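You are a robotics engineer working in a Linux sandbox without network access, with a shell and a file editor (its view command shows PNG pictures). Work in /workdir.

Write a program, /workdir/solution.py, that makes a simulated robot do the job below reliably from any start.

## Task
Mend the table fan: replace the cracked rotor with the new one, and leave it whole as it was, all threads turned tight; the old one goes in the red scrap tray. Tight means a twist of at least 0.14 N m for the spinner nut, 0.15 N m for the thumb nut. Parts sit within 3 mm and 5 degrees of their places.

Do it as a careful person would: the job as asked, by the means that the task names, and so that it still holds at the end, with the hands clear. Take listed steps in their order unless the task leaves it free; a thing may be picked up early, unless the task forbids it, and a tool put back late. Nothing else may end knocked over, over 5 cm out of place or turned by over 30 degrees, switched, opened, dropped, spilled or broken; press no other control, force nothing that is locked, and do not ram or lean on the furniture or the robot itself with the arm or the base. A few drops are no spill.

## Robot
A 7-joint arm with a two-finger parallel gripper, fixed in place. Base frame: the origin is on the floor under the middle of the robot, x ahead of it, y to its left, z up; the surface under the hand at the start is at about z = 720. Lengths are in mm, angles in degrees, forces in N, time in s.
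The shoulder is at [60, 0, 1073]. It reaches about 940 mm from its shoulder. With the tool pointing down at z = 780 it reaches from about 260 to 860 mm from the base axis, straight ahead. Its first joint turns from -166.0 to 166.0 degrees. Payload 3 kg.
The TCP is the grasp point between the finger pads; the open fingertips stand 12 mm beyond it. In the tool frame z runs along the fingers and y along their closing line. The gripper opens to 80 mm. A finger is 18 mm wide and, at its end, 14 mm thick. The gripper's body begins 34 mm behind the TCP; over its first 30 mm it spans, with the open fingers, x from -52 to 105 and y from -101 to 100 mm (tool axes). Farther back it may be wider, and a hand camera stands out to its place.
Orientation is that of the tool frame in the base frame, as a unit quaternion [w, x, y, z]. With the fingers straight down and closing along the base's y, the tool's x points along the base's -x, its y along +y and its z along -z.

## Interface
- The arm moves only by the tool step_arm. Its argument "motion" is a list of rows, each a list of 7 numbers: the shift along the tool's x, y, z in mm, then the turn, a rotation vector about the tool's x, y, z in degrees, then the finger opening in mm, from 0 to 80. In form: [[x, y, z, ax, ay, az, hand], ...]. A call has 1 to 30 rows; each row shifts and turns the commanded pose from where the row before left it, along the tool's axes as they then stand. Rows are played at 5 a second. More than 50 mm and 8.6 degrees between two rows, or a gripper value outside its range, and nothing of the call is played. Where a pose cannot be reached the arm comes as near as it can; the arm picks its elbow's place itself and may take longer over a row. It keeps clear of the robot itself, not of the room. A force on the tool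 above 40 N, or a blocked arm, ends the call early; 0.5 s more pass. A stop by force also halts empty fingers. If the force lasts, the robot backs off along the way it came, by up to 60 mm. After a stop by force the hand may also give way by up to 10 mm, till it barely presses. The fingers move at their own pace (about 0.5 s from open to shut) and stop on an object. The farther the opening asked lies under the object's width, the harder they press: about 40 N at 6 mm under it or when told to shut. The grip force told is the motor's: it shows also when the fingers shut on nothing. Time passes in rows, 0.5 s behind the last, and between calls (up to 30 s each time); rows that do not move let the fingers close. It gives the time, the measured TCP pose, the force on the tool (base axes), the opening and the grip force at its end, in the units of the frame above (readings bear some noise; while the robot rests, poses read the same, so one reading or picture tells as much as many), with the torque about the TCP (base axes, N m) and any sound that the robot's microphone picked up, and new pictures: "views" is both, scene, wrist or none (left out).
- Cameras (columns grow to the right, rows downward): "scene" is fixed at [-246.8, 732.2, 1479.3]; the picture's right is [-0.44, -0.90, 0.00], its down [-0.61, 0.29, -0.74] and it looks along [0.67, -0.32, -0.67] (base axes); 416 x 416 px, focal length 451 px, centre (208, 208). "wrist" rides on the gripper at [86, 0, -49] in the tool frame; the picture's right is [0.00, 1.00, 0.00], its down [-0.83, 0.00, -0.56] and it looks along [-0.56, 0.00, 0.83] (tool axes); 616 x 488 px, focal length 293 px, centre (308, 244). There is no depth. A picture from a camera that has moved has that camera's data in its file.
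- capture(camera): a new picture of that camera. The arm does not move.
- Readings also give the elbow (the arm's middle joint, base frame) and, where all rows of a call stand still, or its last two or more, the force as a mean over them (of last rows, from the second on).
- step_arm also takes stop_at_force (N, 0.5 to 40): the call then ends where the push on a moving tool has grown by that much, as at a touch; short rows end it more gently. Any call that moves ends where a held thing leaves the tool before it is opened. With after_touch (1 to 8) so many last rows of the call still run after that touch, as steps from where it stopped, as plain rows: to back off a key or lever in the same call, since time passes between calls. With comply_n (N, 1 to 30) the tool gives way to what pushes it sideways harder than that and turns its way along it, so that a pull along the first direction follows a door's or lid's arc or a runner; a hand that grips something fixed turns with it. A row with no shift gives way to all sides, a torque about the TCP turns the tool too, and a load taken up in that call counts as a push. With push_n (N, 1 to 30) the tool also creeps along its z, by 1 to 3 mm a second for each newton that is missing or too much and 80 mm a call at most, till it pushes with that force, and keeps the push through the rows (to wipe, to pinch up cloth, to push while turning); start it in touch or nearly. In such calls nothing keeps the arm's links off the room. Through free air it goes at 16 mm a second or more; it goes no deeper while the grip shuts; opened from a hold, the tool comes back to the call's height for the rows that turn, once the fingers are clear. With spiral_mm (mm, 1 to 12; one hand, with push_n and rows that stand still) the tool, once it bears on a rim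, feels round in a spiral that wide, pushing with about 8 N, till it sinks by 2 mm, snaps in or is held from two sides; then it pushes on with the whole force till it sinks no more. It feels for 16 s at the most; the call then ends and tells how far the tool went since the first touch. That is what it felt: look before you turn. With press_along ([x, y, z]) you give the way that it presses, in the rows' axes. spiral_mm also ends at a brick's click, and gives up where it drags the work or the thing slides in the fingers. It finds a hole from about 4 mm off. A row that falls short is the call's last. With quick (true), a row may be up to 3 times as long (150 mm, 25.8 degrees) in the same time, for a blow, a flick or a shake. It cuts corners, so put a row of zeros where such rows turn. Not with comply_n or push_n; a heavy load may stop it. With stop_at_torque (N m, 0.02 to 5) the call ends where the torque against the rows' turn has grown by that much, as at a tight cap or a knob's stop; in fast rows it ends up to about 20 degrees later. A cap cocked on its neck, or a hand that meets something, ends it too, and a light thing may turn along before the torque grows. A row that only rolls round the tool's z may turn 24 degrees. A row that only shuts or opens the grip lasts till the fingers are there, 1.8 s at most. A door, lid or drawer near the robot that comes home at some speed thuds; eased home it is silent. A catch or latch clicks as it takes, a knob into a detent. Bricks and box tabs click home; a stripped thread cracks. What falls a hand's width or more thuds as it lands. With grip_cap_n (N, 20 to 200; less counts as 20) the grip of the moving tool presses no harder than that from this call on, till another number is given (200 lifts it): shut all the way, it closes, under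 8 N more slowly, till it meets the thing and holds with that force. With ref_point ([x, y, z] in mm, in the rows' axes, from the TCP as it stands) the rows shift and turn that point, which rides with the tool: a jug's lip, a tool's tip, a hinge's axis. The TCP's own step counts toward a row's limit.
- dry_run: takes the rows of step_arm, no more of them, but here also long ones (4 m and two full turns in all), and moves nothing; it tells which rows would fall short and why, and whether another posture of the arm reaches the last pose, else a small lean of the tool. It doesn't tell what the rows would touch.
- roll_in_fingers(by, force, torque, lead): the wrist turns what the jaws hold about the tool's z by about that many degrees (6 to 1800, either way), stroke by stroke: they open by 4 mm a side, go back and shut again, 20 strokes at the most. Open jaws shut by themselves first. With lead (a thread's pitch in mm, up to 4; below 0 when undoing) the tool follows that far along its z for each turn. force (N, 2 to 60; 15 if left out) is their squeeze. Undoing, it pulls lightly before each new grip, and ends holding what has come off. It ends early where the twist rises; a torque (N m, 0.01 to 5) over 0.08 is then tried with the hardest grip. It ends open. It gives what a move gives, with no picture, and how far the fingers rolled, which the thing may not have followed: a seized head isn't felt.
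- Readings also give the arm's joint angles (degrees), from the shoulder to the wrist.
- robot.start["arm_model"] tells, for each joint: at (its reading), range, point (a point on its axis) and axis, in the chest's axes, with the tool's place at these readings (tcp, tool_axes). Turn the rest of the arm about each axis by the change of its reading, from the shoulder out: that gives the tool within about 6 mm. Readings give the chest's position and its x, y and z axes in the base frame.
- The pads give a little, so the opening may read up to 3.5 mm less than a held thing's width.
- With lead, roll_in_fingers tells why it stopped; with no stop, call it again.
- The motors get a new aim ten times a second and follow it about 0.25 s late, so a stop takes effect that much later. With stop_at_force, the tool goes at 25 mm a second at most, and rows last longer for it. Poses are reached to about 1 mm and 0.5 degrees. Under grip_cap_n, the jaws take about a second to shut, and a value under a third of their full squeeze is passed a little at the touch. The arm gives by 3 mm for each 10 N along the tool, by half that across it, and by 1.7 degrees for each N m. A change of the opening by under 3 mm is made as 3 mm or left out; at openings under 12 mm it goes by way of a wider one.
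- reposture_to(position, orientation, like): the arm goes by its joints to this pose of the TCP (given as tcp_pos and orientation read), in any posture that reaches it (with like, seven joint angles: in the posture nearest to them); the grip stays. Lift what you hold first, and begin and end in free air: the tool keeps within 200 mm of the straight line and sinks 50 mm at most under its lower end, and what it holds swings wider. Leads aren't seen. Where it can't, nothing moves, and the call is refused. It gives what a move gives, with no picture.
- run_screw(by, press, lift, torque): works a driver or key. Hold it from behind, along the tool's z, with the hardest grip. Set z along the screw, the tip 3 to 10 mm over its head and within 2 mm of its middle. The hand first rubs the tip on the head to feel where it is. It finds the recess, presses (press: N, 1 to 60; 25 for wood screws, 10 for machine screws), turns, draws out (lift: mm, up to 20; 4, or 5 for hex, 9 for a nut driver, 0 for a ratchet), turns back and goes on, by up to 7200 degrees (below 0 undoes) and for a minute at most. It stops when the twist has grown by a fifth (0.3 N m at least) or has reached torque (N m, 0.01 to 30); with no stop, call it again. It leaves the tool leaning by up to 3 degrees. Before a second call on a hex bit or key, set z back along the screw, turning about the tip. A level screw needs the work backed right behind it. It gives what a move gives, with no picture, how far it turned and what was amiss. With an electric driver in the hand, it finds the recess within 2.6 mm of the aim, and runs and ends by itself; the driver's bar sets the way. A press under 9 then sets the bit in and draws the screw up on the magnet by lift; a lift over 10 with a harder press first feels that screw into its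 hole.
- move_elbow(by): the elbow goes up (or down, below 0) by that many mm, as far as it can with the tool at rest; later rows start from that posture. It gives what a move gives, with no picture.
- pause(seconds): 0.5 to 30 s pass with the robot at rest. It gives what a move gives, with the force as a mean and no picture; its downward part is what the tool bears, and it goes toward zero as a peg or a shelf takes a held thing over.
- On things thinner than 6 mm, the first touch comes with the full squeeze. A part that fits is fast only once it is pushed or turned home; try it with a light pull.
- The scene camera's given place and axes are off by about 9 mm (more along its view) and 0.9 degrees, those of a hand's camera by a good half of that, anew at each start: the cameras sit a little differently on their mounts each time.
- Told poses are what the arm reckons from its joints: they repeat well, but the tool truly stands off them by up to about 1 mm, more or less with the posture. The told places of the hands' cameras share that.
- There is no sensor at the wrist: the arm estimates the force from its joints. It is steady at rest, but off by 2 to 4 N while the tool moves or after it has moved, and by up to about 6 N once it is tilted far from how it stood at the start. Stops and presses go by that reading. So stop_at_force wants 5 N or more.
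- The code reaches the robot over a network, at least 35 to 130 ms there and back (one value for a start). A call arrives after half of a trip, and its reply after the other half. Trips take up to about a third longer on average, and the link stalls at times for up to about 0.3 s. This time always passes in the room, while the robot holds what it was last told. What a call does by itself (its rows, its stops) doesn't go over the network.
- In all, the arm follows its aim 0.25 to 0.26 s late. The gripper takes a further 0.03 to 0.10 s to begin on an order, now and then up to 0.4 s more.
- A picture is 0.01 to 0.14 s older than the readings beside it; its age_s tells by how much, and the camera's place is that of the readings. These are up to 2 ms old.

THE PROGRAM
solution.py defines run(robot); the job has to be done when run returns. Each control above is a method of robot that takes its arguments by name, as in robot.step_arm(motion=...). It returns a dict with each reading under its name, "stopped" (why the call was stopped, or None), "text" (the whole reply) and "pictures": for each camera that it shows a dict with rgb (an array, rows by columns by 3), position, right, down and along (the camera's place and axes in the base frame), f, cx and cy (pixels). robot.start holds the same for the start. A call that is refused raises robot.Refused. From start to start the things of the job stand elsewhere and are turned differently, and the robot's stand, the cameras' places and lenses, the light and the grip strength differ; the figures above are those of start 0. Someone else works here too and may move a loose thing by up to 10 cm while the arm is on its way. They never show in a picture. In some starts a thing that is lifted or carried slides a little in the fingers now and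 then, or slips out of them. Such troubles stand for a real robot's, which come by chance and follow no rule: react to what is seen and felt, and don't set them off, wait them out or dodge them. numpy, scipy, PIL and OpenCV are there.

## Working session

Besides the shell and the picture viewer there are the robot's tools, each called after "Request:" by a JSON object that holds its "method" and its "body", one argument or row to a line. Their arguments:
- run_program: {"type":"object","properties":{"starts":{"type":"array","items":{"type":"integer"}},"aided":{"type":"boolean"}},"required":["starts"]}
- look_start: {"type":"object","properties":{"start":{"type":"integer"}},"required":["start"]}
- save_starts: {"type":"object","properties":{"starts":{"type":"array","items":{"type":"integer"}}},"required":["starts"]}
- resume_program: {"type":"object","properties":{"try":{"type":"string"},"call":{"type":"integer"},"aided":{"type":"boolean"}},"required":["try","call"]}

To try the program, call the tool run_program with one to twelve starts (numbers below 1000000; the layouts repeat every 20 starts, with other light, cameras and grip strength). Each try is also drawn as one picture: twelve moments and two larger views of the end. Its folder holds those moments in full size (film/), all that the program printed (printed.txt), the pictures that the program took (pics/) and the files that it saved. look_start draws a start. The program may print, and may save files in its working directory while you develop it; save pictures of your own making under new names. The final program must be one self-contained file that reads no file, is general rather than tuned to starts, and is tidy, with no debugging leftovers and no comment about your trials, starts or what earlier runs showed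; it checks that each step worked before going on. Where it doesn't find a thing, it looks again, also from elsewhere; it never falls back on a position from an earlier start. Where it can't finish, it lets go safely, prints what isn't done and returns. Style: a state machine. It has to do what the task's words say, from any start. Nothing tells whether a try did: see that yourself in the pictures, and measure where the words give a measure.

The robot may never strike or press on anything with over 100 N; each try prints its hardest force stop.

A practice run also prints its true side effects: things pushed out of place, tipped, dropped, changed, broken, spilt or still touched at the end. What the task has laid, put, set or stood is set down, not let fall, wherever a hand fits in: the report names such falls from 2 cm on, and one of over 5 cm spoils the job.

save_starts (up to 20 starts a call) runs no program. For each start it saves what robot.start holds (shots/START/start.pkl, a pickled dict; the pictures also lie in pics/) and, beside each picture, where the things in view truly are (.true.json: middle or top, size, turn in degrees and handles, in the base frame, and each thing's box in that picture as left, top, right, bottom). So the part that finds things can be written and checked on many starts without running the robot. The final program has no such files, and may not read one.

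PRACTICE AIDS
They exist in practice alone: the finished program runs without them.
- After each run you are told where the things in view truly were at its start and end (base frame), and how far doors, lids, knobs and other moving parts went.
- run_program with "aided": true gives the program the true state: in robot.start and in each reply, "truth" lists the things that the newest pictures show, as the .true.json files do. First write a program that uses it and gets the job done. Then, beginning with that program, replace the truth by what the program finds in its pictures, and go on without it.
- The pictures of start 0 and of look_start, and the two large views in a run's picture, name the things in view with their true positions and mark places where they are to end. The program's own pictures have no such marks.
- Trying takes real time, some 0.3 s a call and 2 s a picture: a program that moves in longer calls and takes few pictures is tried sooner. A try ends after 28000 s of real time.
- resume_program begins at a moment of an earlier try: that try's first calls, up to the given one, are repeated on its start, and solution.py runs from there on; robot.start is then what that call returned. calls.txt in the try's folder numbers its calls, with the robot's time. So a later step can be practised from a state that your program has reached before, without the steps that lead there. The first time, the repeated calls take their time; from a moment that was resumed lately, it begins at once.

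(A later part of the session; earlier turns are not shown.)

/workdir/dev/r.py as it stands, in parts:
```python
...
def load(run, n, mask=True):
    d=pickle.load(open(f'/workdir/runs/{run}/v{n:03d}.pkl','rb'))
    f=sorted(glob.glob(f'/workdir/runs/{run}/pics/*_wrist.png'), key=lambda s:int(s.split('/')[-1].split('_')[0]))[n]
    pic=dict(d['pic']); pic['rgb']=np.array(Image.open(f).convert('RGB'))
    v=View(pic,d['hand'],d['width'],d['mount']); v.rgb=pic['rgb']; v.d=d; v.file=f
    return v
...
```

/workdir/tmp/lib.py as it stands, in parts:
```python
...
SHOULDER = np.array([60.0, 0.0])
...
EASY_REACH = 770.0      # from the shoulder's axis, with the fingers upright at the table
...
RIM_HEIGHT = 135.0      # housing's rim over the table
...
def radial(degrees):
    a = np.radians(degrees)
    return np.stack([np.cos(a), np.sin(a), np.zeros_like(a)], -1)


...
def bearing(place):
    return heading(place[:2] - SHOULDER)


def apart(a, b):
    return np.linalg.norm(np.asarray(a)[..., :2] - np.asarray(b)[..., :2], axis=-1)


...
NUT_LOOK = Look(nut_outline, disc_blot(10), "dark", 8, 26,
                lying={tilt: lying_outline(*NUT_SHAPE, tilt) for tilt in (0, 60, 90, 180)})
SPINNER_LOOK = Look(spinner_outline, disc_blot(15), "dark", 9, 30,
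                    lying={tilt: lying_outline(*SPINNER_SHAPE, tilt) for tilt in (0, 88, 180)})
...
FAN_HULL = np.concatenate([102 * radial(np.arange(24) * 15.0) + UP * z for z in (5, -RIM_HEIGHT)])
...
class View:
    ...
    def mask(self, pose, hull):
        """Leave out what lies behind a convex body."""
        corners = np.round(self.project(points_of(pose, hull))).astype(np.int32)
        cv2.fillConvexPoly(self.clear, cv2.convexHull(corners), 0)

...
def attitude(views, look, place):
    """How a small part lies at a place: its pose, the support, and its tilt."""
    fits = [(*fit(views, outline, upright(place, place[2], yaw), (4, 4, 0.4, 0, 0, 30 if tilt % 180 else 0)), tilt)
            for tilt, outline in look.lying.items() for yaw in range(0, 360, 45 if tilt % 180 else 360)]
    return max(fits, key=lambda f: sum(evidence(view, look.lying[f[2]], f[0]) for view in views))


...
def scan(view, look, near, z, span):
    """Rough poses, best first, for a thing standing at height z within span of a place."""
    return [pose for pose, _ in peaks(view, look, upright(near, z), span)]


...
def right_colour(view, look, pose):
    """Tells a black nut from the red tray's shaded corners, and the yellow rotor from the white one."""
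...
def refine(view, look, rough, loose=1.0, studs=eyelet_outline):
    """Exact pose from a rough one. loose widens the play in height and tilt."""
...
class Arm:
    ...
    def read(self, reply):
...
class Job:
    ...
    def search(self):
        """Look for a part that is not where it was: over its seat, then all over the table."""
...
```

```bash
cd /workdir; cat dev/hook.py; cat dev/r.py; cat dev/drop5.py; ls runs | tail -30; sed -n 1,40p src/a_base.py
```

```text
# ---- dev hook
import pickle as _pk, time as _time, traceback as _tb
np.set_printoptions(suppress=True, precision=1, linewidth=250, floatmode='fixed')
_L = open('log.txt', 'w'); _T0 = _time.time(); _J = [None]; _N = [0]; _PIC = [0]
def _log(*a): print(*a, file=_L, flush=True)
_NAMES = {'grille': 'front grille'}
def _truth(reply, name, near):
    T = [t for t in reply.get('truth') or [] if t['name'] == _NAMES.get(name, name)]
    if not T: return ''
    t = min(T, key=lambda t: apart(t['centre'], near)); c = t.get('handles', [t['centre']])[0]
    return f"T({c[0]:.0f} {c[1]:.0f} b{t['foot_top_z'][0]:.0f} y{t['yaw']:.0f} t{t['tilt']})"
_play = Arm.play
def _hplay(self, rows, **kw):
    try: return _play(self, rows, **kw)
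    finally:
        r = getattr(self, 'reply', None); J = _J[0]; _N[0] += (len(rows) + 29) // 30
        if r is not None:
            tr = _truth(r, J.part.name, self.pose) if J.errands else ''
            snd = [l for l in r['text'].split('\n') if 'sound' in l or 'heard' in l]
            if 'views' in kw:
                _PIC[0] += 1
                _pk.dump(dict(pic={k: v for k, v in r['pictures']['wrist'].items() if k != 'rgb'}, hand=self.pose, width=self.width, mount=self.mount, truth=r.get('truth'), fan=J.fan, held=J.held if self.carried_width else None), open(f'v{_PIC[0]:03d}.pkl', 'wb'))
            _log(f"  #{_N[0]} {r['time_s']:.0f}s", f"LOOK{_PIC[0]}" if 'views' in kw else f"{len(rows)}r{'/'.join(k.split('_')[-1][0] for k in kw)}", self.pose, 'F', np.array(r['wrist_force']), f"Tz{self.twist} w{self.width} ff{r['finger_force']}", tr, ('STOP ' + self.stopped[:75]) if self.stopped else '', *snd)
Arm.play = _hplay
_fit = fit
def fit(view, outline, guess, spread, frame=ORIGIN, reaches=(8, 4, 2)):
    import sys
    p, q = _fit(view, outline, guess, spread, frame, reaches); f = sys._getframe(1)
    while f.f_code.co_name.startswith('<') or f.f_code.co_name == 'best': f = f.f_back
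    if f.f_code.co_name not in ('refine', 'calibrate_on', 'attitude'): _log(f"      fit {f.f_code.co_name} {getattr(outline, '__name__', '')[:-8]}", p, f"{q:.2f}")
    return p, q
_find = find
def find(view, look, *a, **k):
    r = _find(view, look, *a, **k); _log('      find', look.cue, [(p, round(float(support(view, look.outline, p)), 2)) for p in r[:3]]); return r
_att = attitude
def attitude(view, look, place):
    r = _att(view, look, place); _log('      attitude', r[0], f'{r[1]:.2f}', r[2]); return r
def _wrap(name):
    f = getattr(Job, name)
    def g(self, *a, **k):
        _J[0] = self
        if name.upper() in State.__members__: _log(f"{name.upper()} #{_N[0]} rt{_time.time() - _T0:.0f}", *((self.part.name, self.part.place.name, '>', self.errands[0][1].name) if self.errands else ()))
        try: r = f(self, *a, **k)
        except Trouble as e:
            if name.upper() in State.__members__: _log(f"!! {name}: {type(e).__name__} {e}")
            raise
        except Exception: _log('!! ' + _tb.format_exc()); raise
        if name in ('wrench', 'rise_on_thread'): _log(f"    = {name} {r:.2f}")
        if name == 'calibrate_on': _log('    = mount', self.arm.mount, self.fan)
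        return r
    setattr(Job, name, g)
for _n in [s.name.lower() for s in State if s is not State.DONE] + ['wrench', 'rise_on_thread', 'calibrate_on']: _wrap(_n)

import sys, glob, pickle, numpy as np, cv2
sys.path.insert(0,'/workdir/tmp')
from lib import *
from PIL import Image
np.set_printoptions(suppress=True, precision=1, linewidth=250, floatmode='fixed')
def load(run, n, mask=True):
    d=pickle.load(open(f'/workdir/runs/{run}/v{n:03d}.pkl','rb'))
    f=sorted(glob.glob(f'/workdir/runs/{run}/pics/*_wrist.png'), key=lambda s:int(s.split('/')[-1].split('_')[0]))[n]
    pic=dict(d['pic']); pic['rgb']=np.array(Image.open(f).convert('RGB'))
    v=View(pic,d['hand'],d['width'],d['mount']); v.rgb=pic['rgb']; v.d=d; v.file=f
    return v
def maskrotor(v):
    for hull in ROTOR_HULLS: v.mask(compose(v.hand, v.d['held']), hull)
def tr(v,name,near=None):
    T=[t for t in v.d['truth'] or [] if t['name']==name]
    if not T: return None
    return min(T,key=lambda t: apart(t['centre'], v.hand if near is None else near))
def draw(v, items, s=2, box=None, showmask=True):
    im=v.rgb.copy()
    if showmask: im[v.clear==0]=(im[v.clear==0]*0.6+np.array([60,0,60])*0.4).astype(np.uint8)
    im=cv2.resize(im,None,fx=s,fy=s,interpolation=cv2.INTER_CUBIC)
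    for outline,pose in items:
        e=Edges(v,outline,pose,2)
        ok=(e.weight>0.3)&(abs(e.misses(pose))<1.5)
        for p,o in zip(v.project(points_of(pose,e.points)),ok):
            cv2.circle(im,tuple(int(round(x)) for x in (p+0.5)*s-0.5),max(1,s//2),(0,255,0) if o else (255,0,0),-1)
    if box: im=im[box[1]*s:box[3]*s, box[0]*s:box[2]*s]
    return im
def save(ims, cols=2, name='/workdir/tmp/m.png'):
    h=max(i.shape[0] for i in ims); w=max(i.shape[1] for i in ims)
    rows=(len(ims)+cols-1)//cols
    M=np.zeros((rows*h,cols*w,3),np.uint8)
    for k,i in enumerate(ims): M[k//cols*h:k//cols*h+i.shape[0], k%cols*w:k%cols*w+i.shape[1]]=i
    Image.fromarray(M).save(name)

# ---- fault injection (practice only): let go of a nut or the new rotor on the way, again and again
import os as _os, re as _re
_S = int((_re.findall(r'start(\d+)', _os.getcwd()) or [np.random.default_rng().integers(999)])[-1])
_rng = np.random.default_rng(_S + 77)
_KIND = 'rotor' if _S % 2 == 0 else 'nut'
_DROPS = [3 if _KIND == 'rotor' else 4]
def _where(J):
    T = [t for t in J.arm.reply.get('truth') or [] if t['name'] == J.part.name and (t['centre'][2] < 850 or t['tilt'] > 5)]
    return [(np.round(t['centre']).astype(int).tolist(), 'tilt', t['tilt'], 'fan', round(apart(t['centre'], J.fan))) for t in T]
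_init = Job.__init__
def _tinit(self, robot):
    _init(self, robot); nut = self.nuts[_S // 2 % 2]
    self.errands = [(self.new_rotor, Place.FAN)] if _KIND == 'rotor' else [(nut, Place.TABLE), (nut, Place.FAN)]
    self.errands_left = len(self.errands)
Job.__init__ = _tinit
def _inject(self):
    part, arm = self.part, self.arm
    print('HELD', f"{arm.reply['time_s']:.0f}s #{_N[0]}")
    if not _DROPS[0] or _time.time() - _T0 > 1000: return State.DONE
    _DROPS[0] -= 1; self.setbacks = part.rescues = 0
    self.mark_table(part)
    if _KIND == 'rotor':
        for _ in range(500):
            p = upright(self.fan[:3] + _rng.uniform(190, 215) * radial(bearing(self.fan) + _rng.uniform(0, 360)), 0)
            if least_under(self.table.to_edge, p) > 80 and least_under(to_tray(self.tray), p) > 90 and least_under(self.table.to_unknown, p) > 90: break
        arm.travel(upright(p, self.cruise_z, mid_roll(p)), self.cruise_z)
        arm.feel(upright(p, self.table_z + 45, arm.pose[5]), 5, 8)
        arm.grip(part.width + 10); arm.rise(self.cruise_z)
    else:
        legs, go, start = [], arm.go, arm.pose
        def fake(p, step): legs.append((arm.pose, p, step)); arm.pose = p
        arm.go = fake
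        self.carry(self.hand_for(self.seat(part, self.cruise_z + self.held[2] - self.seat(part)[2]), self.yaw_on_fan(part)))
        del arm.go; arm.pose = start
        times = np.array([np.linalg.norm((b - a)[:3]) / s for a, b, s in legs]); t = times.sum() - _rng.uniform(0.1, 4)
        for (a, b, step), dt in zip(legs, times):
            if t > dt: arm.go(b, step); t -= dt; continue
            play = arm.play
            def opening(rows, **kw):
                rows = np.array(rows, float); k = min(int(t), len(rows) - 1); rows = rows[:k + 2]; rows[k:, 6] = part.width + 10
                arm.carried_width = None; return play(rows, **kw)
            arm.play = opening; arm.go(b, step); del arm.play
            break
    arm.look()
    print('INJECT', f"z{arm.pose[2]:.0f} off fan {apart(arm.pose, self.fan):.0f} edge {least_under(self.table.to_edge, arm.pose):.0f}", _where(self))
    raise Slipped('injected')
Job.put_on = _inject
_search = Job.search
def _psearch(self):
    s = _search(self); print("  found", self.part.place.name, self.part.pose[[0, 1, 3, 4]].round().astype(int), _where(self)); return s
Job.search = _psearch
_way_in = Job.way_in
def _pway(self, part, grip_pose):
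    w = _way_in(self, part, grip_pose); print("  way in", np.round(w), round(self.room_at(part, grip_pose(*w)))); return w
Job.way_in = _pway
MOST_SETBACKS = 3
_give_up = Job.give_up
def _quiet(self):
    import io, contextlib
    with contextlib.redirect_stdout(io.StringIO()): s = _give_up(self)
    print('GAVE UP'); return s
Job.give_up = _quiet
_choose = Job.choose
def _pchoose(self):
    return State.DONE if _time.time() - _T0 > 1400 else _choose(self)
Job.choose = _pchoose
024_start403
025_start403
026_start403
027_start403
027_start408
027_start409
028_start0
028_start1
028_start10
028_start11
028_start2
028_start3
028_start4
028_start5
028_start6
028_start7
028_start8
028_start9
029_start0
029_start12
029_start13
029_start14
029_start15
029_start16
029_start17
029_start18
029_start19
029_start3
029_start5
029_start8
"""Mend the table fan: swap its cracked rotor for the new one and close it up tight.

All parts are found with the wrist camera, by fitting their known outlines to the
edges in a picture. A pose is (x, y, z, tilt about x, tilt about y, yaw) in mm and
degrees. A part's origin is the middle of its underside; the fan's is the middle of
its housing's rim, with x toward a stud; the hand's is the TCP, with z up along the
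fingers and x the way the camera looks.
"""
from contextlib import suppress
from dataclasses import dataclass, field
from enum import Enum, auto
from typing import Callable, Optional

import cv2
import numpy as np
from scipy.ndimage import map_coordinates
from scipy.optimize import least_squares
from scipy.spatial.transform import Rotation

# The robot.
SHOULDER = np.array([60.0, 0.0])
TABLE_Z = 720.0         # as told; measured when the camera is calibrated
EASY_REACH = 770.0      # from the shoulder's axis, with the fingers upright at the table
WRIST = 206.0           # behind the TCP
FINGER_TIP = 9.9        # where the pads are seen to end beyond the TCP

# The fan.
RIM_HEIGHT = 135.0      # housing's rim over the table
FAN_RADIUS = 130.0      # over its lugs and pivots
FAN_TOP = 40.0          # grille's knob over the rim
STUD_CIRCLE = 114.0
NUT_SEAT = 4.5          # over the rim
TRAY_FLOOR = 4.0
TRAY_SIDE = 222.0
LOW_THINGS = 42.0       # over the table: the tray, and any part that lies there

UP = np.array([0.0, 0.0, 1.0])
ORIGIN = np.zeros(6)
FLIP = np.diag([-1.0, 1.0, -1.0])   # between the hand's axes and the tool's
```

```bash
cd /workdir; sed -n 40,632p src/a_base.py
```

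```text
class Trouble(Exception):
    """A step cannot be finished."""


class Slipped(Trouble):
    """The part has left the fingers."""


# --------------------------------------------------------------------- poses

def unit(v):
    return v / np.maximum(np.linalg.norm(v, axis=-1, keepdims=True), 1e-9)


def radial(degrees):
    a = np.radians(degrees)
    return np.stack([np.cos(a), np.sin(a), np.zeros_like(a)], -1)


def wrap(angle, period=360.0):
    return (angle + period / 2) % period - period / 2


def nearest(angle, to, period):
    return to + wrap(angle - to, period)


def heading(v):
    return np.degrees(np.arctan2(v[1], v[0]))


def bearing(place):
    return heading(place[:2] - SHOULDER)


def apart(a, b):
    return np.linalg.norm(np.asarray(a)[..., :2] - np.asarray(b)[..., :2], axis=-1)


def upright(place, z, yaw=0.0):
    return np.array([place[0], place[1], z, 0.0, 0.0, yaw])


def raised(pose, dz):
    return pose + [0, 0, dz, 0, 0, 0]


def tilt_of(pose):
    return np.hypot(pose[3], pose[4])


def turn(yaw):
    c, s = np.cos(np.radians(yaw)), np.sin(np.radians(yaw))
    return np.array([[c, -s, 0], [s, c, 0], [0, 0, 1]])


def axes_of(pose):
    return cv2.Rodrigues(np.radians([pose[3], pose[4], 0.0]))[0] @ turn(pose[5])


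def pose_of(origin, axes, near_yaw):
    yaw = heading([axes[0, 0] + axes[1, 1], axes[1, 0] - axes[0, 1]])
    tilt = Rotation.from_matrix(axes @ turn(-yaw)).as_rotvec(degrees=True)
    return np.r_[origin, tilt[:2], nearest(yaw, near_yaw, 360)]


def points_of(pose, points):
    return pose[:3] + np.asarray(points) @ axes_of(pose).T


def compose(a, b):
    return pose_of(points_of(a, b[:3]), axes_of(a) @ axes_of(b), a[5] + b[5])


def invert(pose):
    back = axes_of(pose).T
    return pose_of(-back @ pose[:3], back, -pose[5])


def relative(frame, pose):
    return compose(invert(frame), pose)


# ------------------------------------------------------------------ outlines
# An outline is a function of the eye's place in the part's axes. It gives a list
# of (points, tangents, cue): the cue falls from the left of a tangent to its right.

CUES = {
    "white": (0.0, 0.3, 0.7),
    "light": (0.33, 0.34, 0.33),
    "dark": (-0.33, -0.34, -0.33),
    "black": (-1.2, -0.5, 0.0),
    "teal": (-1.0, 0.5, 0.5),
    "red": (0.7, -0.7, 0.0),
    "yellow": (0.1, 0.9, -0.8),
}


def arc(radius, z, angles, cue, centre=(0, 0, 0), way=1):
    out = radial(angles)
    points = centre + out * np.reshape(radius, (-1, 1)) + UP * np.reshape(z, (-1, 1))
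    return points, way * np.cross(UP, out), cue


def line(a, b, count, cue, way=1):
    a, b = np.asarray(a, float), np.asarray(b, float)
    return np.linspace(a, b, count), np.tile(way * unit(b - a), (count, 1)), cue


def rod(eye, points, tangents, radius, cue):
    side = radius * unit(np.cross(tangents, eye - points))
    return np.r_[points + side, points - side], np.r_[tangents, -tangents], cue


def near_side(eye, radius):
    """Middle and half width, in degrees, of the side of an upright cylinder that the eye sees."""
    return heading(eye), np.degrees(np.arccos(min(1.0, radius / np.hypot(*eye[:2]))))


def flanks(eye, radius, low, high, cue):
    middle, half = near_side(eye, radius)
    feet = [(way, radius * radial(middle + way * half)) for way in (1, -1)]
    return [line(foot + UP * low, foot + UP * high, 6, cue, way) for way, foot in feet]


def rim_angles(eye):
    """Angles round the rim between the studs, and where its outer wall faces the eye."""
    angles = np.arange(0.0, 360.0, 3.0)
    angles = angles[abs(wrap(angles, 120)) > 9]
    return angles, radial(angles) @ eye > 101


def grille_rim(eye):
    angles, wall = rim_angles(eye)
    return [arc(np.where(wall, 101.4, 101.8), np.where(wall, -0.7, 5.65), angles, "white")]


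def grille_outline(eye):
    spokes = np.arange(24) * 15.0
    out = radial(spokes)
    steep = out[apart(out * 85, eye) < 1.1 * eye[2]]
    edges = grille_rim(eye) + [rod(eye, *arc(59.8, 19.55, spokes + 7.5, "")[:2], 1.24, "white")]
    for wires, radii, z70, slope in ((steep, (89, 85, 81), 21.95, -0.641),
                                     (out, (70, 66, 54, 48), 19.05, -0.055)):
        points = np.concatenate([wires * r + UP * (z70 + slope * (r - 70)) for r in radii])
        edges.append(rod(eye, points, np.tile(unit(wires + UP * slope), (len(radii), 1)), 1.28, "white"))
    return edges


def eyelet_outline(eye):
    edges = []
    for angle in (0.0, 120.0, 240.0):
        centre = STUD_CIRCLE * radial(angle)
        round_it = angle + np.linspace(-110, 110, 15)
        wall = radial(round_it) @ (eye - centre) > 11
        edges.append(arc(11.0, np.where(wall, 0.0, 4.0), round_it, "white", centre))
    return edges


def housing_outline(eye):
    angles, wall = rim_angles(eye)
    edges = [arc(100.3, 0, angles[~wall], "teal"), arc(100.3, 0, angles[wall], "light"),
             arc(95.3, 0, np.arange(0.0, 360.0, 3.0), "light", way=-1)]
    return edges + lug_outline(eye)


def lug_outline(eye):
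    edges = []
    for out in radial(np.array([0.0, 120.0, 240.0])):
        for way in (1, -1):
            side = way * np.cross(UP, out)
            inner, z = (109, -7.5) if eye @ side > 9 else (104, -2.0)
            ends = [out * r + side * 9.15 + UP * z for r in (inner, 115)]
            points, tangents, cue = line(*ends, 12, "teal", -way)
            edges.append((points + 1.4 * unit(np.cross(tangents, eye - points)), tangents, cue))
    return edges


def nut_outline(eye):
    middle, half = near_side(eye, 11.0)
    shoulders = np.r_[np.linspace(45, half, 4), np.linspace(-half, -45, 4)]
    return flanks(eye, 11.0, 5, 14, "dark") + [
        arc(11.0, 15.0, middle + np.linspace(half, 360 - half, 25), "dark"),
        arc(11.0, 4.3, middle + shoulders, "dark"),
        arc(8.5, 0.0, middle + np.linspace(-35, 35, 9), "dark"),
        arc(3.05, 14.45, np.arange(0.0, 360.0, 20.0), "dark")]


def seated_nuts_outline(eye):
    seats = STUD_CIRCLE * radial(np.array([0.0, 120.0, 240.0])) + UP * NUT_SEAT
    return [(points + seat, tangents, cue) for seat in seats
            for points, tangents, cue in nut_outline(eye - seat)]


def stud_outline(eye):
    """The end of a stud, from its nut's seat."""
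    middle, half = near_side(eye, 3.0)
    return flanks(eye, 3.0, 3.5, 6.0, "dark") + [arc(3.0, 6.5, middle + np.linspace(half, 360 - half, 15), "dark")]


def spinner_outline(eye):
    middle, half = near_side(eye, 15.4)
    return flanks(eye, 15.4, 1, 11, "black") + [
        arc(15.4, 0.25, middle + np.linspace(-half, half, 31), "black"),
        arc(15.1, 15.6, middle + np.linspace(135, 225, 15), "dark")]


def lying_outline(profile, bores, tilt):
    """Silhouette and bore of a turned part that rests with its top tipped toward -x.

    profile and bores are lists of (radius, height over the part's middle).
    """
    axes = axes_of([0, 0, 0, 0, -tilt, 0])
    angles = np.arange(0.0, 360.0, 15.0)
    radii = np.repeat(profile, len(angles), 0)[:, 0]
    skin = np.concatenate([arc(radius, z, angles, "")[0] for radius, z in profile]) @ axes.T
    middle = -UP * skin[:, 2].min()

    def outline(eye):
        sights = skin + middle - eye
        hull = cv2.convexHull(np.float32(sights[:, :2] / sights[:, 2:]), returnPoints=False).ravel()
        edges = []
        for a, b in zip(hull, np.roll(hull, -1)):
            step = skin[b] - skin[a]
            count = int(np.linalg.norm(step) / 2.5) + 1
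            if not 1 < abs(radii[a] - radii[b]) < 5:        # the hull bridges a shoulder
                edges += [(skin[a] + step * (k + 0.5) / count, unit(step)) for k in range(count)]
        for radius, z in bores:
            if np.sign(z) * unit(eye) @ axes[:, 2] > 0.35:
                points, tangents, _ = arc(radius, z, angles[::2], "", way=np.sign(z))
                edges += zip(points @ axes.T, tangents @ axes.T)
        points, tangents = np.transpose(edges, (1, 0, 2))
        return [(points + middle, tangents, "dark")]
    return outline


BLADE = np.array([[36.3, -22.6, 4.1], [59.2, -30.2, 4.0], [69.8, -27.3, 5.4],
                  [84.1, -10.8, 10.0], [87.2, 2.5, 13.2], [83.2, 16.0, 16.9],
                  [69.7, 27.5, 21.5], [62.2, 26.9, 22.9], [40.5, 13.5, 23.0]])

ROTOR_HULLS = [np.r_[BLADE * [1.05, 1.1, 1], [[12, -16, 2], [12, 16, 24]]] @ turn(72 * k).T for k in range(5)]
ROTOR_HULLS.append(np.concatenate([23 * radial(np.arange(12) * 30.0) + UP * z for z in (0, 38)]))


def rotor_outline(cue):
    steps = np.diff(BLADE, axis=0)
    points = np.concatenate([BLADE[:-1] + share * steps for share in (0.25, 0.5, 0.75)])
    tangents = np.tile(unit(steps), (3, 1))
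    points, tangents = (np.concatenate([v @ turn(72 * k).T for k in range(5)]) for v in (points, tangents))

    def outline(eye):
        at_hub_top = points + (eye - points) * ((34 - points[:, 2]) / (eye[2] - points[:, 2]))[:, None]
        seen = apart(at_hub_top, ORIGIN) > 24
        return [(points[seen], tangents[seen], cue), arc(4.25, 37.3, np.arange(0.0, 360.0, 15.0), "dark")]
    return outline


def tray_outline(eye):
    edges = []
    for out in radial(np.arange(4) * 90.0):
        wall = eye @ out > 108 + 0.07 * eye[2]
        middle = out * 108 + UP * 1.7 if wall else out * 110.5 + UP * 33.5
        side = 90 * np.cross(UP, out)
        edges.append(line(middle - side, middle + side, 60, "red"))
    return edges


def pad_outline(opening):
    def outline(_eye):
        edges = []
        for way in (1, -1):
            y = way * (opening / 2 + np.array([2.5, 7.5, 9.35]))
            edges.append(line((-9, y[0], -FINGER_TIP), (-9, y[1], -FINGER_TIP), 8, "dark", -way))
            edges.append(line((-9, y[2], -7), (-9, y[2], 4), 8, "dark", -way))
        return edges
    return outline


# A blot is a rough top view for the first search: 1 where the cue is high, -1 where it is low.

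def band(r, low, high):
    return ((r >= low) & (r < high)).astype(float)


def disc_blot(radius):
    return lambda r, _a: band(r, 0, radius) - band(r, radius + 8, radius + 14)


def grille_blot(r, _a):
    return band(r, 94, 102) - band(r, 84, 91) - band(r, 105, 111)


def housing_blot(r, _a):
    return band(r, 88, 99) - band(r, 102, 112)


def rotor_blot(r, a):
    off = abs(wrap(a, 72))
    return (band(r, 0, 20) + band(r, 40, 80) * (band(off, 0, 16) - band(off, 29, 37))
            - band(r, 93, 101) / 2)


def tray_blot(r, a):
    depth = r * np.cos(np.radians(wrap(a, 90)))
    return band(depth, 90, 108) - band(depth, 115, 133)


@dataclass(frozen=True)
class Look:
    """What a thing looks like."""
    outline: Callable
    blot: Callable
    cue: str
    level: float        # height of the blot over the thing's origin
    size: float         # half width of the blot
    period: float = 0   # the turn that repeats the blot; 0 for a round one
    lying: Optional[dict] = None    # a small part's outline for each tilt at which it can come to rest


NUT_SHAPE = [(8.5, -7.5), (11.0, -3.2), (11.0, 7.5)], [(3.05, 7.2), (3.05, -7.2)]
SPINNER_SHAPE = [(15.7, -9.4), (15.1, 5.8), (8.0, 9.4)], [(4.3, -9.4)]
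NUT_LOOK = Look(nut_outline, disc_blot(10), "dark", 8, 26,
                lying={tilt: lying_outline(*NUT_SHAPE, tilt) for tilt in (0, 60, 90, 180)})
SPINNER_LOOK = Look(spinner_outline, disc_blot(15), "dark", 9, 30,
                    lying={tilt: lying_outline(*SPINNER_SHAPE, tilt) for tilt in (0, 88, 180)})
GRILLE_LOOK = Look(grille_outline, grille_blot, "white", 4, 112)
HOUSING_LOOK = Look(housing_outline, housing_blot, "teal", 0, 112)
NEW_ROTOR_LOOK = Look(rotor_outline("white"), rotor_blot, "white", 14, 102, 72)
OLD_ROTOR_LOOK = Look(rotor_outline("yellow"), rotor_blot, "yellow", 14, 102, 72)
TRAY_LOOK = Look(tray_outline, tray_blot, "red", 28, 170, 90)


# -------------------------------------------------------------------- vision

FAN_HULL = np.concatenate([102 * radial(np.arange(24) * 15.0) + UP * z for z in (5, -RIM_HEIGHT)])
FINGER_HULL = np.array([[-10, -1, -11], [-10, 16, -11], [10, -1, -11], [10, -1, 9],
                        [-10, -1, 9], [10, 24, 34], [-11, 44, 34], [-11, 18, 8]], float)
PALM_HULL = np.array([[x, y, 34] for x in (-22, 52) for y in (-100, 100)], float)
SLANTS = [15 * ring * radial(angle)[:2] for ring in range(5) for angle in np.linspace(0, 360, 6 * ring or 1, False)]


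class View:
    """A wrist picture, with the hand's pose and the camera's corrected place."""

    def __init__(self, picture, hand, opening, mount):
        self.hand, self.opening = hand, opening
        self.image = cv2.GaussianBlur(picture["rgb"].astype(np.float32), (0, 0), 0.7)
        self.focal = picture["f"]
        self.centre = np.array([picture["cx"], picture["cy"]]) - 0.5
        self.told_eye = np.array(picture["position"], float)
        self.told_axes = np.array([picture["right"], picture["down"], picture["along"]], float).T
        self.cues = {}
        self.remount(mount)
        self.mask_fingers()

    def remount(self, mount):
        self.eye = self.told_eye + self.told_axes @ mount[:3]
        self.axes = self.told_axes @ cv2.Rodrigues(np.radians(mount[3:]))[0]

    def mask_fingers(self):
        self.clear = np.zeros(self.image.shape[:2], np.uint8)
        self.clear[3:-3, 3:-3] = 1
        self.mask(self.hand, PALM_HULL)
        for way in (1, -1):
            self.mask(self.hand, (FINGER_HULL + [0, self.opening / 2, 0]) * [1, way, 1])

    def mask(self, pose, hull):
        """Leave out what lies behind a convex body."""
        corners = np.round(self.project(points_of(pose, hull))).astype(np.int32)
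        cv2.fillConvexPoly(self.clear, cv2.convexHull(corners), 0)

    def project(self, points):
        p = (points - self.eye) @ self.axes
        return p[..., :2] / np.maximum(p[..., 2:], 1e-3) * self.focal + self.centre

    def shows(self, pixels):
        index = np.clip(np.round(pixels), 0, np.array(self.clear.shape[::-1]) - 1).astype(int)
        return self.clear[index[..., 1], index[..., 0]] > 0

    def cue(self, name):
        if name not in self.cues:
            self.cues[name] = self.image @ np.array(CUES[name], np.float32)
        return self.cues[name]

    def from_above(self, xs, ys, z, frame=ORIGIN):
        """Log colours on a grid that is level in the frame (rows along y), and where they are seen."""
        x, y = np.meshgrid(xs, ys)
        grid = points_of(frame, np.dstack([x, y, np.full_like(x, z)]))
        pixels = np.clip(self.project(grid), -9, 9999).astype(np.float32)
        colours = cv2.remap(self.image, pixels[..., 0], pixels[..., 1], cv2.INTER_LINEAR)
        return np.log(colours + 8), self.shows(pixels)


class Edges:
    """The picture's edges next to an outline, sought up to reach pixels to each side."""

    def __init__(self, view, outline, pose, reach, behind_fingers=False):
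        self.view, self.scale = view, max(reach / 4, 0.5)
        axes = axes_of(pose)
        steps = np.arange(-reach - 1, reach + 1.01, 0.5)
        found = []
        for points, tangents, cue in outline((view.eye - pose[:3]) @ axes):
            world = pose[:3] + points @ axes.T
            at = view.project(world)
            along = unit(view.project(world + 0.1 * tangents @ axes.T) - at)
            seen = view.shows(at) | behind_fingers
            at, across = at[seen], np.c_[-along[:, 1], along[:, 0]][seen]
            probes = at[:, None] + across[:, None] * steps[:, None]
            values = map_coordinates(view.cue(cue), [probes[..., 1], probes[..., 0]], order=1, mode="nearest")
            fall = values[:, :-2] - values[:, 2:]
            before, here, after = fall[:, :-2], fall[:, 1:-1], fall[:, 2:]
            peak = (here >= before) & (here > after) & (view.shows(probes[:, 2:-2]) | behind_fingers)
            merit = peak * np.sqrt(np.maximum(here, 0)) * (1 - 0.4 * (steps[2:-2] / reach) ** 2)
            best = np.arange(len(at)), merit.argmax(1)
            bend = np.minimum(before[best] - 2 * here[best] + after[best], -1e-6)
            shift = steps[2:-2][best[1]] + np.clip(0.25 * (before[best] - after[best]) / bend, -0.5, 0.5)
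            weight = (merit[best] > 0) * np.clip((here[best] - 2) / 8, 0, 1)
            found.append((points[seen], at + across * shift[:, None], across, weight))
        self.points, self.pixels, self.across, self.weight = (np.concatenate(c) for c in zip(*found))

    def misses(self, pose):
        return ((self.view.project(points_of(pose, self.points)) - self.pixels) * self.across).sum(1)

    def costs(self, pose):
        """Robust residuals. Neighbouring points err alike, so all count as a dozen."""
        miss = self.misses(pose) / self.scale
        return np.sign(miss) * np.sqrt(self.weight * np.log1p(miss ** 2) * 12 / max(len(miss), 12))

    def support(self, pose):
        """The share of the outline in view that lies on an edge."""
        return np.sum((self.weight > 0.3) & (abs(self.misses(pose)) < 1.5)) / max(len(self.weight), 20)


def support(view, outline, pose):
    return Edges(view, outline, pose, 2).support(pose)


def evidence(view, outline, pose):
    """Grows with how much of an outline is in view, and more with how well that lies on edges."""
    edges = Edges(view, outline, pose, 2)
    return edges.support(pose) ** 3 * len(edges.weight)


def fit(view, outline, guess, spread, frame=ORIGIN, reaches=(8, 4, 2)):
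    """Pose (in frame) that lays the outline on the picture's edges, and its support.

    spread tells how far each number may be off the guess; 0 holds it. For a
    thing that stood still, view may be a list of views.
    """
    views, spread = view if isinstance(view, list) else [view], np.array(spread, float)
    free = spread > 0
    pose = guess.copy()

    def costs(values):
        pose[free] = values
        placed = compose(frame, pose)
        return np.concatenate([edges.costs(placed) for edges in sights] + [(values - guess[free]) / spread[free]])

    for reach in reaches:
        sights = [Edges(each, outline, compose(frame, pose), reach) for each in views]
        pose[free] = least_squares(costs, pose[free], max_nfev=12).x
    return pose, np.mean([edges.support(compose(frame, pose)) for edges in sights])


def best(fits):
    return max(fits, key=lambda pose_and_support: pose_and_support[1])


def attitude(views, look, place):
    """How a small part lies at a place: its pose, the support, and its tilt."""
    fits = [(*fit(views, outline, upright(place, place[2], yaw), (4, 4, 0.4, 0, 0, 30 if tilt % 180 else 0)), tilt)
            for tilt, outline in look.lying.items() for yaw in range(0, 360, 45 if tilt % 180 else 360)]
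    return max(fits, key=lambda f: sum(evidence(view, look.lying[f[2]], f[0]) for view in views))


def blot_cue(colours, name):
    red, green, blue = np.moveaxis(colours, -1, 0)
    return {"white": lambda: colours.min(-1), "dark": lambda: -colours.max(-1),
            "teal": lambda: green - red, "red": lambda: red - green,
            "yellow": lambda: 2 * green - red / 2 - blue}[name]()


def peaks(view, look, frame, span, coarse=1):
    """Rough poses and their scores, best first, for a thing level in a frame within span of its origin."""
    step = coarse * (2.0 if look.size < 150 else 4.0)
    inner, outer = int(look.size / step), int((span + look.size) / step)
    offsets = np.arange(-outer, outer + 1) * step
    colours, seen = view.from_above(offsets, offsets, look.level, frame)
    if not seen.any():
        return []
    values, seen = (blot_cue(colours, look.cue) * seen).astype(np.float32), seen.astype(np.float32)
    x, y = np.meshgrid(*[np.arange(-inner, inner + 1) * step] * 2)
    yaws = np.arange(0.0, look.period or 1, coarse * 6.0)
    scores = []
    for yaw in yaws:
        blot = look.blot(np.hypot(x, y), heading([x, y]) - yaw)
        means, cover = [], 1.0
        for side in (np.maximum(blot, 0), np.maximum(-blot, 0)):
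            side = (side / side.sum()).astype(np.float32)
            share = cv2.matchTemplate(seen, side, cv2.TM_CCORR)
            means.append(cv2.matchTemplate(values, side, cv2.TM_CCORR) / np.maximum(share, 1e-3))
            cover = np.minimum(cover, share)
        scores.append((means[0] - means[1]) * np.clip(2.5 * cover - 0.5, 0, 1))
    score, best_yaw = np.max(scores, 0), yaws[np.argmax(scores, 0)]
    found = []
    for _ in range(8 if look.lying else 4):
        row, col = np.unravel_index(score.argmax(), score.shape)
        if score[row, col] < 0.08:
            break
        pose = upright(offsets[[col + inner, row + inner]], 0, best_yaw[row, col])
        found.append((compose(frame, pose), score[row, col]))
        cv2.circle(score, (int(col), int(row)), 8, 0, -1)
    return found


def scan(view, look, near, z, span):
    """Rough poses, best first, for a thing standing at height z within span of a place."""
    return [pose for pose, _ in peaks(view, look, upright(near, z), span)]


def scan_askew(view, look, near, z, span):
    """The same for a wide part that may lie at a slant and on other things, the fan included."""
    found = [(pose, score) for rise in range(-45, 200, 15) for slant in SLANTS
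             for pose, score in peaks(view, look, np.r_[near[:2], z + rise, slant, 0], span, coarse=2)[:2]
             if 0.7 * look.size * np.sin(np.radians(tilt_of(pose))) - 13 < pose[2] - z < RIM_HEIGHT + 30]
    return [pose for pose, _ in sorted(found, key=lambda f: -f[1])[:12]]


def right_colour(view, look, pose):
    """Tells a black nut from the red tray's shaded corners, and the yellow rotor from the white one."""
    offsets = np.linspace(-look.size, look.size, 50)
    colours, seen = view.from_above(offsets, offsets, look.level, pose)
    x, y = np.meshgrid(offsets, offsets)
    colours = colours[seen & (look.blot(np.hypot(x, y), heading([x, y])) > 0)]
    if not len(colours):
        return False
    redness, yellowness = np.median(-np.diff(colours), 0)
    return (yellowness > 0.32) == (look.cue == "yellow") and not (look.lying and redness > 0.45)


def best_turn(view, outline, pose, turns):
    poses = [pose + [0, 0, 0, 0, 0, angle] for angle in turns]
    return max(poses, key=lambda p: support(view, outline, p))


def refine(view, look, rough, loose=1.0, studs=eyelet_outline):
    """Exact pose from a rough one. loose widens the play in height and tilt."""
    if look.lying:
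        return attitude([view], look, rough)[:2]
    spread = (10, 10, 0.7 * loose, 0.25 * loose, 0.25 * loose, 4 if look.period else 0)
    if look is GRILLE_LOOK:
        rough, _ = fit(view, grille_rim, rough, spread, reaches=(14, 8, 4))
        rough = best_turn(view, grille_outline, rough, np.arange(0, 15, 1.0))
        pose, share = fit(view, grille_outline, rough, spread[:5] + (2,), reaches=(4, 3, 2))
        return best_turn(view, studs, pose, np.arange(0, 120, 15)), share
    if look is HOUSING_LOOK:
        rough, _ = fit(view, housing_outline, rough, spread, reaches=(12, 6))
        rough = best_turn(view, lug_outline, rough, np.arange(0, 120, 1.0))
        spread = spread[:5] + (2,)
    return fit(view, look.outline, rough, spread, reaches=(12, 6, 3, 2))


def find(view, look, near, z, span, least=0.6, **options):
    """Poses of the things of this look that rest at height z, best first."""
    fits = [refine(view, look, rough, **options) for rough in scan(view, look, near, z, span)]
    return [pose for pose, share in sorted(fits, key=lambda f: -f[1]) if share > least]


def calibrate(views, grilles):
    """The camera's offset on its mount and the fan's pose, from the grille's fitted poses."""
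    marks = 100 * radial(np.arange(4) * 90.0)
    sights = [(points_of(pose, marks) - view.eye) @ view.axes for view, pose in zip(views, grilles)]
    pads = []

    def costs(values):
        mount, fan = values[:6], values[6:]
        parts = [mount / [5, 5, 5, 1, 1, 1], fan[3:5] / 0.15, [(fan[2] - TABLE_Z - RIM_HEIGHT) / 2]]
        for view, sight in zip(views, sights):
            view.remount(mount)
            parts.append((view.eye + sight @ view.axes.T - points_of(fan, marks)).ravel() / 0.35)
        return np.concatenate(parts + [0.6 * edges.costs(edges.view.hand) for edges in pads])

    values = least_squares(costs, np.r_[ORIGIN, grilles[0]]).x
    for reach in (8, 3) if len(views) > 2 else ():
        costs(values)
        pads = [Edges(view, pad_outline(view.opening), view.hand, reach, True) for view in views]
        values = least_squares(costs, values).x
    error = 0.35 * np.std(costs(values)[9:9 + marks.size * len(views)])
    for view in views:
        view.mask_fingers()
    return values[:6], values[6:], error
```

```bash
cd /workdir; cat > dev/c5.py <<'EOF'
import re, sys, glob, os
sys.path.insert(0,'/workdir/dev')
from r import *
from multiprocessing import Pool
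def jobs():
    for lg in sorted(glob.glob('/workdir/runs/0[12]*/log.txt')):
        run=lg.split('/')[-2]
        if int(run[:3])<18: continue
        cur=None
        for l in open(lg):
            m=re.match(r'([A-Z_]+) #\d+ rt\d+ (.*)',l)
            if m:
                if cur and len(cur[2])>=4: yield cur
                cur=(run,'spinner nut' if 'spinner' in m[2] else 'thumb nut',[]) if m[1]=='SEARCH' and 'nut' in m[2] else None
            elif cur:
                m=re.search(r'LOOK(\d+) \[\s*(\S+)\s+(\S+)\s+(\S+)',l)
                if m and float(m[4])>1000: cur[2].append(int(m[1]))
        if cur and len(cur[2])>=4: yield cur
def work(j):
    run,name,looks=j; look=NUT_LOOK if name=='thumb nut' else SPINNER_LOOK; out=[]
    try: V=[load(run,n) for n in looks]
    except Exception as e: return []
    def over(place):
        reach=np.clip(apart(place,SHOULDER)-30,340,EASY_REACH-60); return SHOULDER+reach*radial(bearing(place))[:2]
    for i in range(len(V)-3):
        a,b,c=(V[i+k].hand for k in (1,2,3))
        if not (120<apart(a,b)<230 and apart((a+b)/2,c)<20): continue
        v=load(run,looks[i]); fan=v.d['fan']; tz=fan[2]-RIM_HEIGHT; v.mask(fan,FAN_HULL)
        for rough in scan(v,look,c[:2]+30*radial(bearing(c))[:2],tz,100):
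            if apart(over(rough),c)>8: continue
            pose,share=refine(v,look,rough)
            if share<0.75 or apart(over(pose),c)>3: continue
            again=[refine(o,look,pose) for o in V[i+1:i+4]]
            T=[t for o in V[i:i+4] for t in o.d['truth'] or [] if t['name']==name]
            d=min([apart(t['centre'],pose) for t in T],default=-1)
            out.append(f"{run} L{looks[i]} {name[:5]} d{d:4.0f} s{share:.2f} c{int(right_colour(v,look,pose))} | "+' '.join(f"{s:.2f}/{apart(p,pose):.1f}" for p,s in again)+' | '+' '.join(f"{apart(again[x][0],again[y][0]):.1f}" for x,y in ((0,1),(0,2),(1,2))))
            break
    return out
if __name__=='__main__':
    J=list(jobs()); print(len(J))
    with Pool(os.cpu_count()) as p:
        for o in p.map(work,J):
            for l in o: print(l)
EOF
nproc; time OMP_NUM_THREADS=1 timeout 500 python3 dev/c5.py | sort -k4,5 | head -120
```

```text
2
50
028_start1 L33 thumb d   0 s1.00 c1 | 1.00/0.3 1.00/0.3 1.00/1.3 | 0.1 1.3 1.4
028_start10 L49 thumb d   0 s1.00 c1 | 1.00/0.2 1.00/0.5 1.00/0.2 | 0.7 0.2 0.5
028_start11 L33 thumb d   0 s1.00 c1 | 1.00/0.1 1.00/0.2 1.00/0.2 | 0.2 0.2 0.4
028_start11 L46 thumb d   0 s1.00 c1 | 1.00/0.3 1.00/0.1 1.00/0.2 | 0.3 0.4 0.1
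028_start11 L50 thumb d   0 s1.00 c1 | 1.00/0.1 1.00/0.2 1.00/0.2 | 0.1 0.1 0.1
028_start11 L62 thumb d   0 s1.00 c1 | 1.00/0.2 1.00/0.3 1.00/0.2 | 0.1 0.3 0.4
028_start11 L75 thumb d   0 s1.00 c1 | 1.00/0.1 1.00/0.3 1.00/0.3 | 0.3 0.3 0.4
028_start4 L33 thumb d   0 s1.00 c1 | 1.00/0.3 1.00/0.2 1.00/0.2 | 0.1 0.1 0.1
028_start4 L49 thumb d   0 s0.81 c1 | 0.73/0.5 1.00/0.4 0.90/0.5 | 0.3 0.1 0.2
028_start4 L55 thumb d   0 s0.83 c1 | 0.74/0.9 0.99/0.9 0.91/1.1 | 0.1 0.2 0.2
028_start5 L35 thumb d   0 s1.00 c1 | 1.00/0.1 1.00/0.2 1.00/1.4 | 0.2 1.5 1.4
029_start19 L34 thumb d   0 s1.00 c1 | 1.00/0.3 1.00/0.1 1.00/0.3 | 0.4 0.5 0.3
029_start3 L35 thumb d   0 s0.91 c1 | 0.93/0.1 1.00/0.4 0.86/0.9 | 0.4 0.9 1.2
029_start5 L35 thumb d   0 s0.93 c1 | 0.86/0.4 0.54/0.9 0.93/0.3 | 1.3 0.4 1.0
028_start1 L39 thumb d   1 s0.98 c1 | 1.00/0.6 1.00/0.2 0.93/0.2 | 0.8 0.8 0.2
028_start1 L45 thumb d   1 s1.00 c1 | 1.00/0.3 1.00/0.2 1.00/0.1 | 0.2 0.2 0.1
028_start10 L33 thumb d   1 s1.00 c1 | 1.00/0.4 1.00/0.2 1.00/0.3 | 0.3 0.1 0.2
028_start10 L37 thumb d   1 s1.00 c1 | 1.00/0.2 1.00/0.1 1.00/1.7 | 0.2 1.7 1.7
028_start10 L43 thumb d   1 s1.00 c1 | 1.00/0.2 1.00/0.2 1.00/0.6 | 0.4 0.6 0.8
028_start11 L79 thumb d   1 s1.00 c1 | 1.00/0.1 1.00/0.2 1.00/0.3 | 0.3 0.3 0.5
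028_start4 L63 thumb d   1 s0.94 c1 | 0.71/0.1 0.97/0.1 0.93/1.5 | 0.1 1.6 1.6
028_start7 L34 thumb d   1 s1.00 c1 | 0.66/0.6 0.60/7.0 0.70/3.2 | 6.4 3.6 9.2
028_start8 L34 thumb d   1 s1.00 c1 | 1.00/0.3 0.97/0.2 1.00/0.3 | 0.5 0.1 0.4
028_start8 L44 thumb d   1 s0.98 c1 | 0.94/0.1 1.00/0.6 0.98/0.5 | 0.5 0.5 0.2
028_start8 L50 thumb d   1 s1.00 c1 | 1.00/0.2 1.00/0.3 1.00/0.2 | 0.3 0.2 0.2
029_start13 L34 thumb d   1 s1.00 c1 | 1.00/0.3 1.00/0.7 1.00/0.4 | 0.6 0.3 0.3
029_start13 L38 thumb d   1 s1.00 c1 | 1.00/0.2 1.00/0.4 1.00/0.2 | 0.6 0.2 0.4
029_start13 L51 thumb d   1 s1.00 c1 | 1.00/0.2 1.00/0.2 1.00/0.2 | 0.3 0.4 0.0
029_start13 L55 thumb d   1 s1.00 c1 | 1.00/0.4 1.00/0.2 1.00/0.2 | 0.5 0.2 0.3
029_start15 L34 thumb d   1 s1.00 c1 | 1.00/0.3 1.00/0.2 1.00/0.1 | 0.5 0.4 0.1
029_start15 L38 thumb d   1 s1.00 c1 | 1.00/0.1 1.00/0.2 1.00/0.2 | 0.3 0.1 0.4
029_start17 L34 thumb d   1 s1.00 c1 | 1.00/0.3 1.00/0.1 1.00/0.5 | 0.4 0.4 0.5
029_start17 L38 thumb d   1 s1.00 c1 | 1.00/0.1 1.00/0.3 0.80/0.2 | 0.2 0.3 0.4
029_start17 L44 thumb d   1 s1.00 c1 | 1.00/0.3 1.00/0.2 1.00/0.2 | 0.1 0.2 0.1
029_start19 L38 thumb d   1 s1.00 c1 | 1.00/0.3 1.00/0.3 1.00/0.1 | 0.5 0.3 0.4
029_start3 L39 thumb d   1 s1.00 c1 | 1.00/0.0 1.00/0.3 1.00/0.4 | 0.3 0.4 0.6
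029_start5 L39 thumb d   1 s0.92 c1 | 1.00/0.7 1.00/0.8 1.00/0.9 | 0.2 0.3 0.4
028_start8 L38 thumb d   2 s1.00 c1 | 0.99/1.2 1.00/2.0 1.00/1.2 | 0.9 0.3 0.8
027_start408 L152 thumb d  -1 s1.00 c1 | 1.00/0.5 1.00/0.0 1.00/0.2 | 0.4 0.3 0.1
027_start408 L156 thumb d  -1 s1.00 c1 | 1.00/0.4 1.00/0.0 1.00/0.1 | 0.4 0.3 0.1
029_start15 L55 thumb d  50 s0.81 c1 | 0.00/0.0 0.30/3.6 0.54/8.8 | 3.6 8.8 6.8
029_start3 L53 thumb d 119 s0.76 c1 | 0.60/7.6 0.00/0.5 0.48/4.4 | 8.1 5.9 4.9
029_start19 L84 thumb d 122 s0.81 c1 | 0.67/5.3 0.00/0.0 0.23/5.9 | 5.3 6.3 5.9
real	1m51.232s
user	3m36.648s
sys	0m0.838s
```

```bash
cd /workdir; python3 - <<'EOF'
import re
s=open('dev/c5.py').read()
s=s.replace("""        if not (120<apart(a,b)<230 and apart((a+b)/2,c)<20): continue""","""        if not (100<apart(a,b)<260 and apart((a+b)/2,c)<25 and abs(apart(a,c)-apart(b,c))<3): continue""")
s=s.replace("""scan(v,look,c[:2]+30*radial(bearing(c))[:2],tz,100)""","""scan(v,look,v.hand[:2]+60*radial(bearing(v.hand))[:2],tz,260)""")
s=s.replace("""            T=[t for""","""            jp,js,jt=attitude(V[i+1:i+4],look,pose)
            T=[t for""")
s=s.replace("""+' | '+' '.join(f"{apart(again[x][0],again[y][0]):.1f}" for x,y in ((0,1),(0,2),(1,2))))""","""+f' | joint {js:.2f} d{min([apart(t["centre"],jp) for t in T],default=-1):.1f}')""")
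s=s.replace("if int(run[:3])<18: continue","if run not in ('029_start19','029_start15','029_start3','029_start5','028_start7','028_start4','028_start3','028_start0','028_start9'): continue")
open('dev/c5.py','w').write(s)
EOF
time OMP_NUM_THREADS=1 timeout 500 python3 dev/c5.py
```

```text
18
028_start4 L33 thumb d   0 s1.00 c1 | 1.00/0.3 1.00/0.2 1.00/0.2 | joint 1.00 d0.6
028_start4 L45 thumb d   5 s0.80 c1 | 0.76/5.8 1.00/5.9 0.87/5.6 | joint 0.87 d0.5
028_start4 L63 thumb d   1 s0.94 c1 | 0.71/0.1 0.97/0.1 0.93/1.5 | joint 0.86 d0.6
028_start7 L34 thumb d   1 s1.00 c1 | 0.66/0.6 0.60/7.0 0.70/3.2 | joint 0.48 d0.9
029_start15 L34 thumb d   1 s1.00 c1 | 1.00/0.3 1.00/0.2 1.00/0.1 | joint 1.00 d0.8
029_start15 L38 thumb d   1 s1.00 c1 | 1.00/0.1 1.00/0.2 1.00/0.2 | joint 1.00 d0.5
029_start15 L62 thumb d 362 s1.00 c1 | 0.73/4.5 0.62/3.8 0.93/8.2 | joint 0.65 d358.2
029_start19 L34 thumb d   1 s1.00 c1 | 1.00/0.2 1.00/0.2 1.00/0.3 | joint 1.00 d0.5
029_start19 L38 thumb d   1 s1.00 c1 | 1.00/0.3 1.00/0.3 1.00/0.1 | joint 1.00 d1.4
029_start19 L51 thumb d 131 s0.77 c1 | 0.53/9.2 0.21/3.3 0.63/6.2 | joint 0.26 d127.8
029_start19 L84 thumb d 122 s0.81 c1 | 0.58/5.4 0.00/0.0 0.23/5.9 | joint 0.23 d124.1
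029_start3 L35 thumb d   0 s0.91 c1 | 0.93/0.1 1.00/0.4 0.86/0.9 | joint 0.93 d0.5
029_start3 L39 thumb d   1 s1.00 c1 | 1.00/0.0 1.00/0.3 1.00/0.4 | joint 1.00 d0.6
029_start3 L53 thumb d 119 s0.76 c1 | 0.60/7.6 0.00/0.6 0.48/4.4 | joint 0.28 d112.6
029_start5 L35 thumb d   0 s0.93 c1 | 0.86/0.4 0.54/0.9 0.93/0.3 | joint 0.77 d0.1
real	0m59.346s
user	1m51.104s
sys	0m0.603s
```

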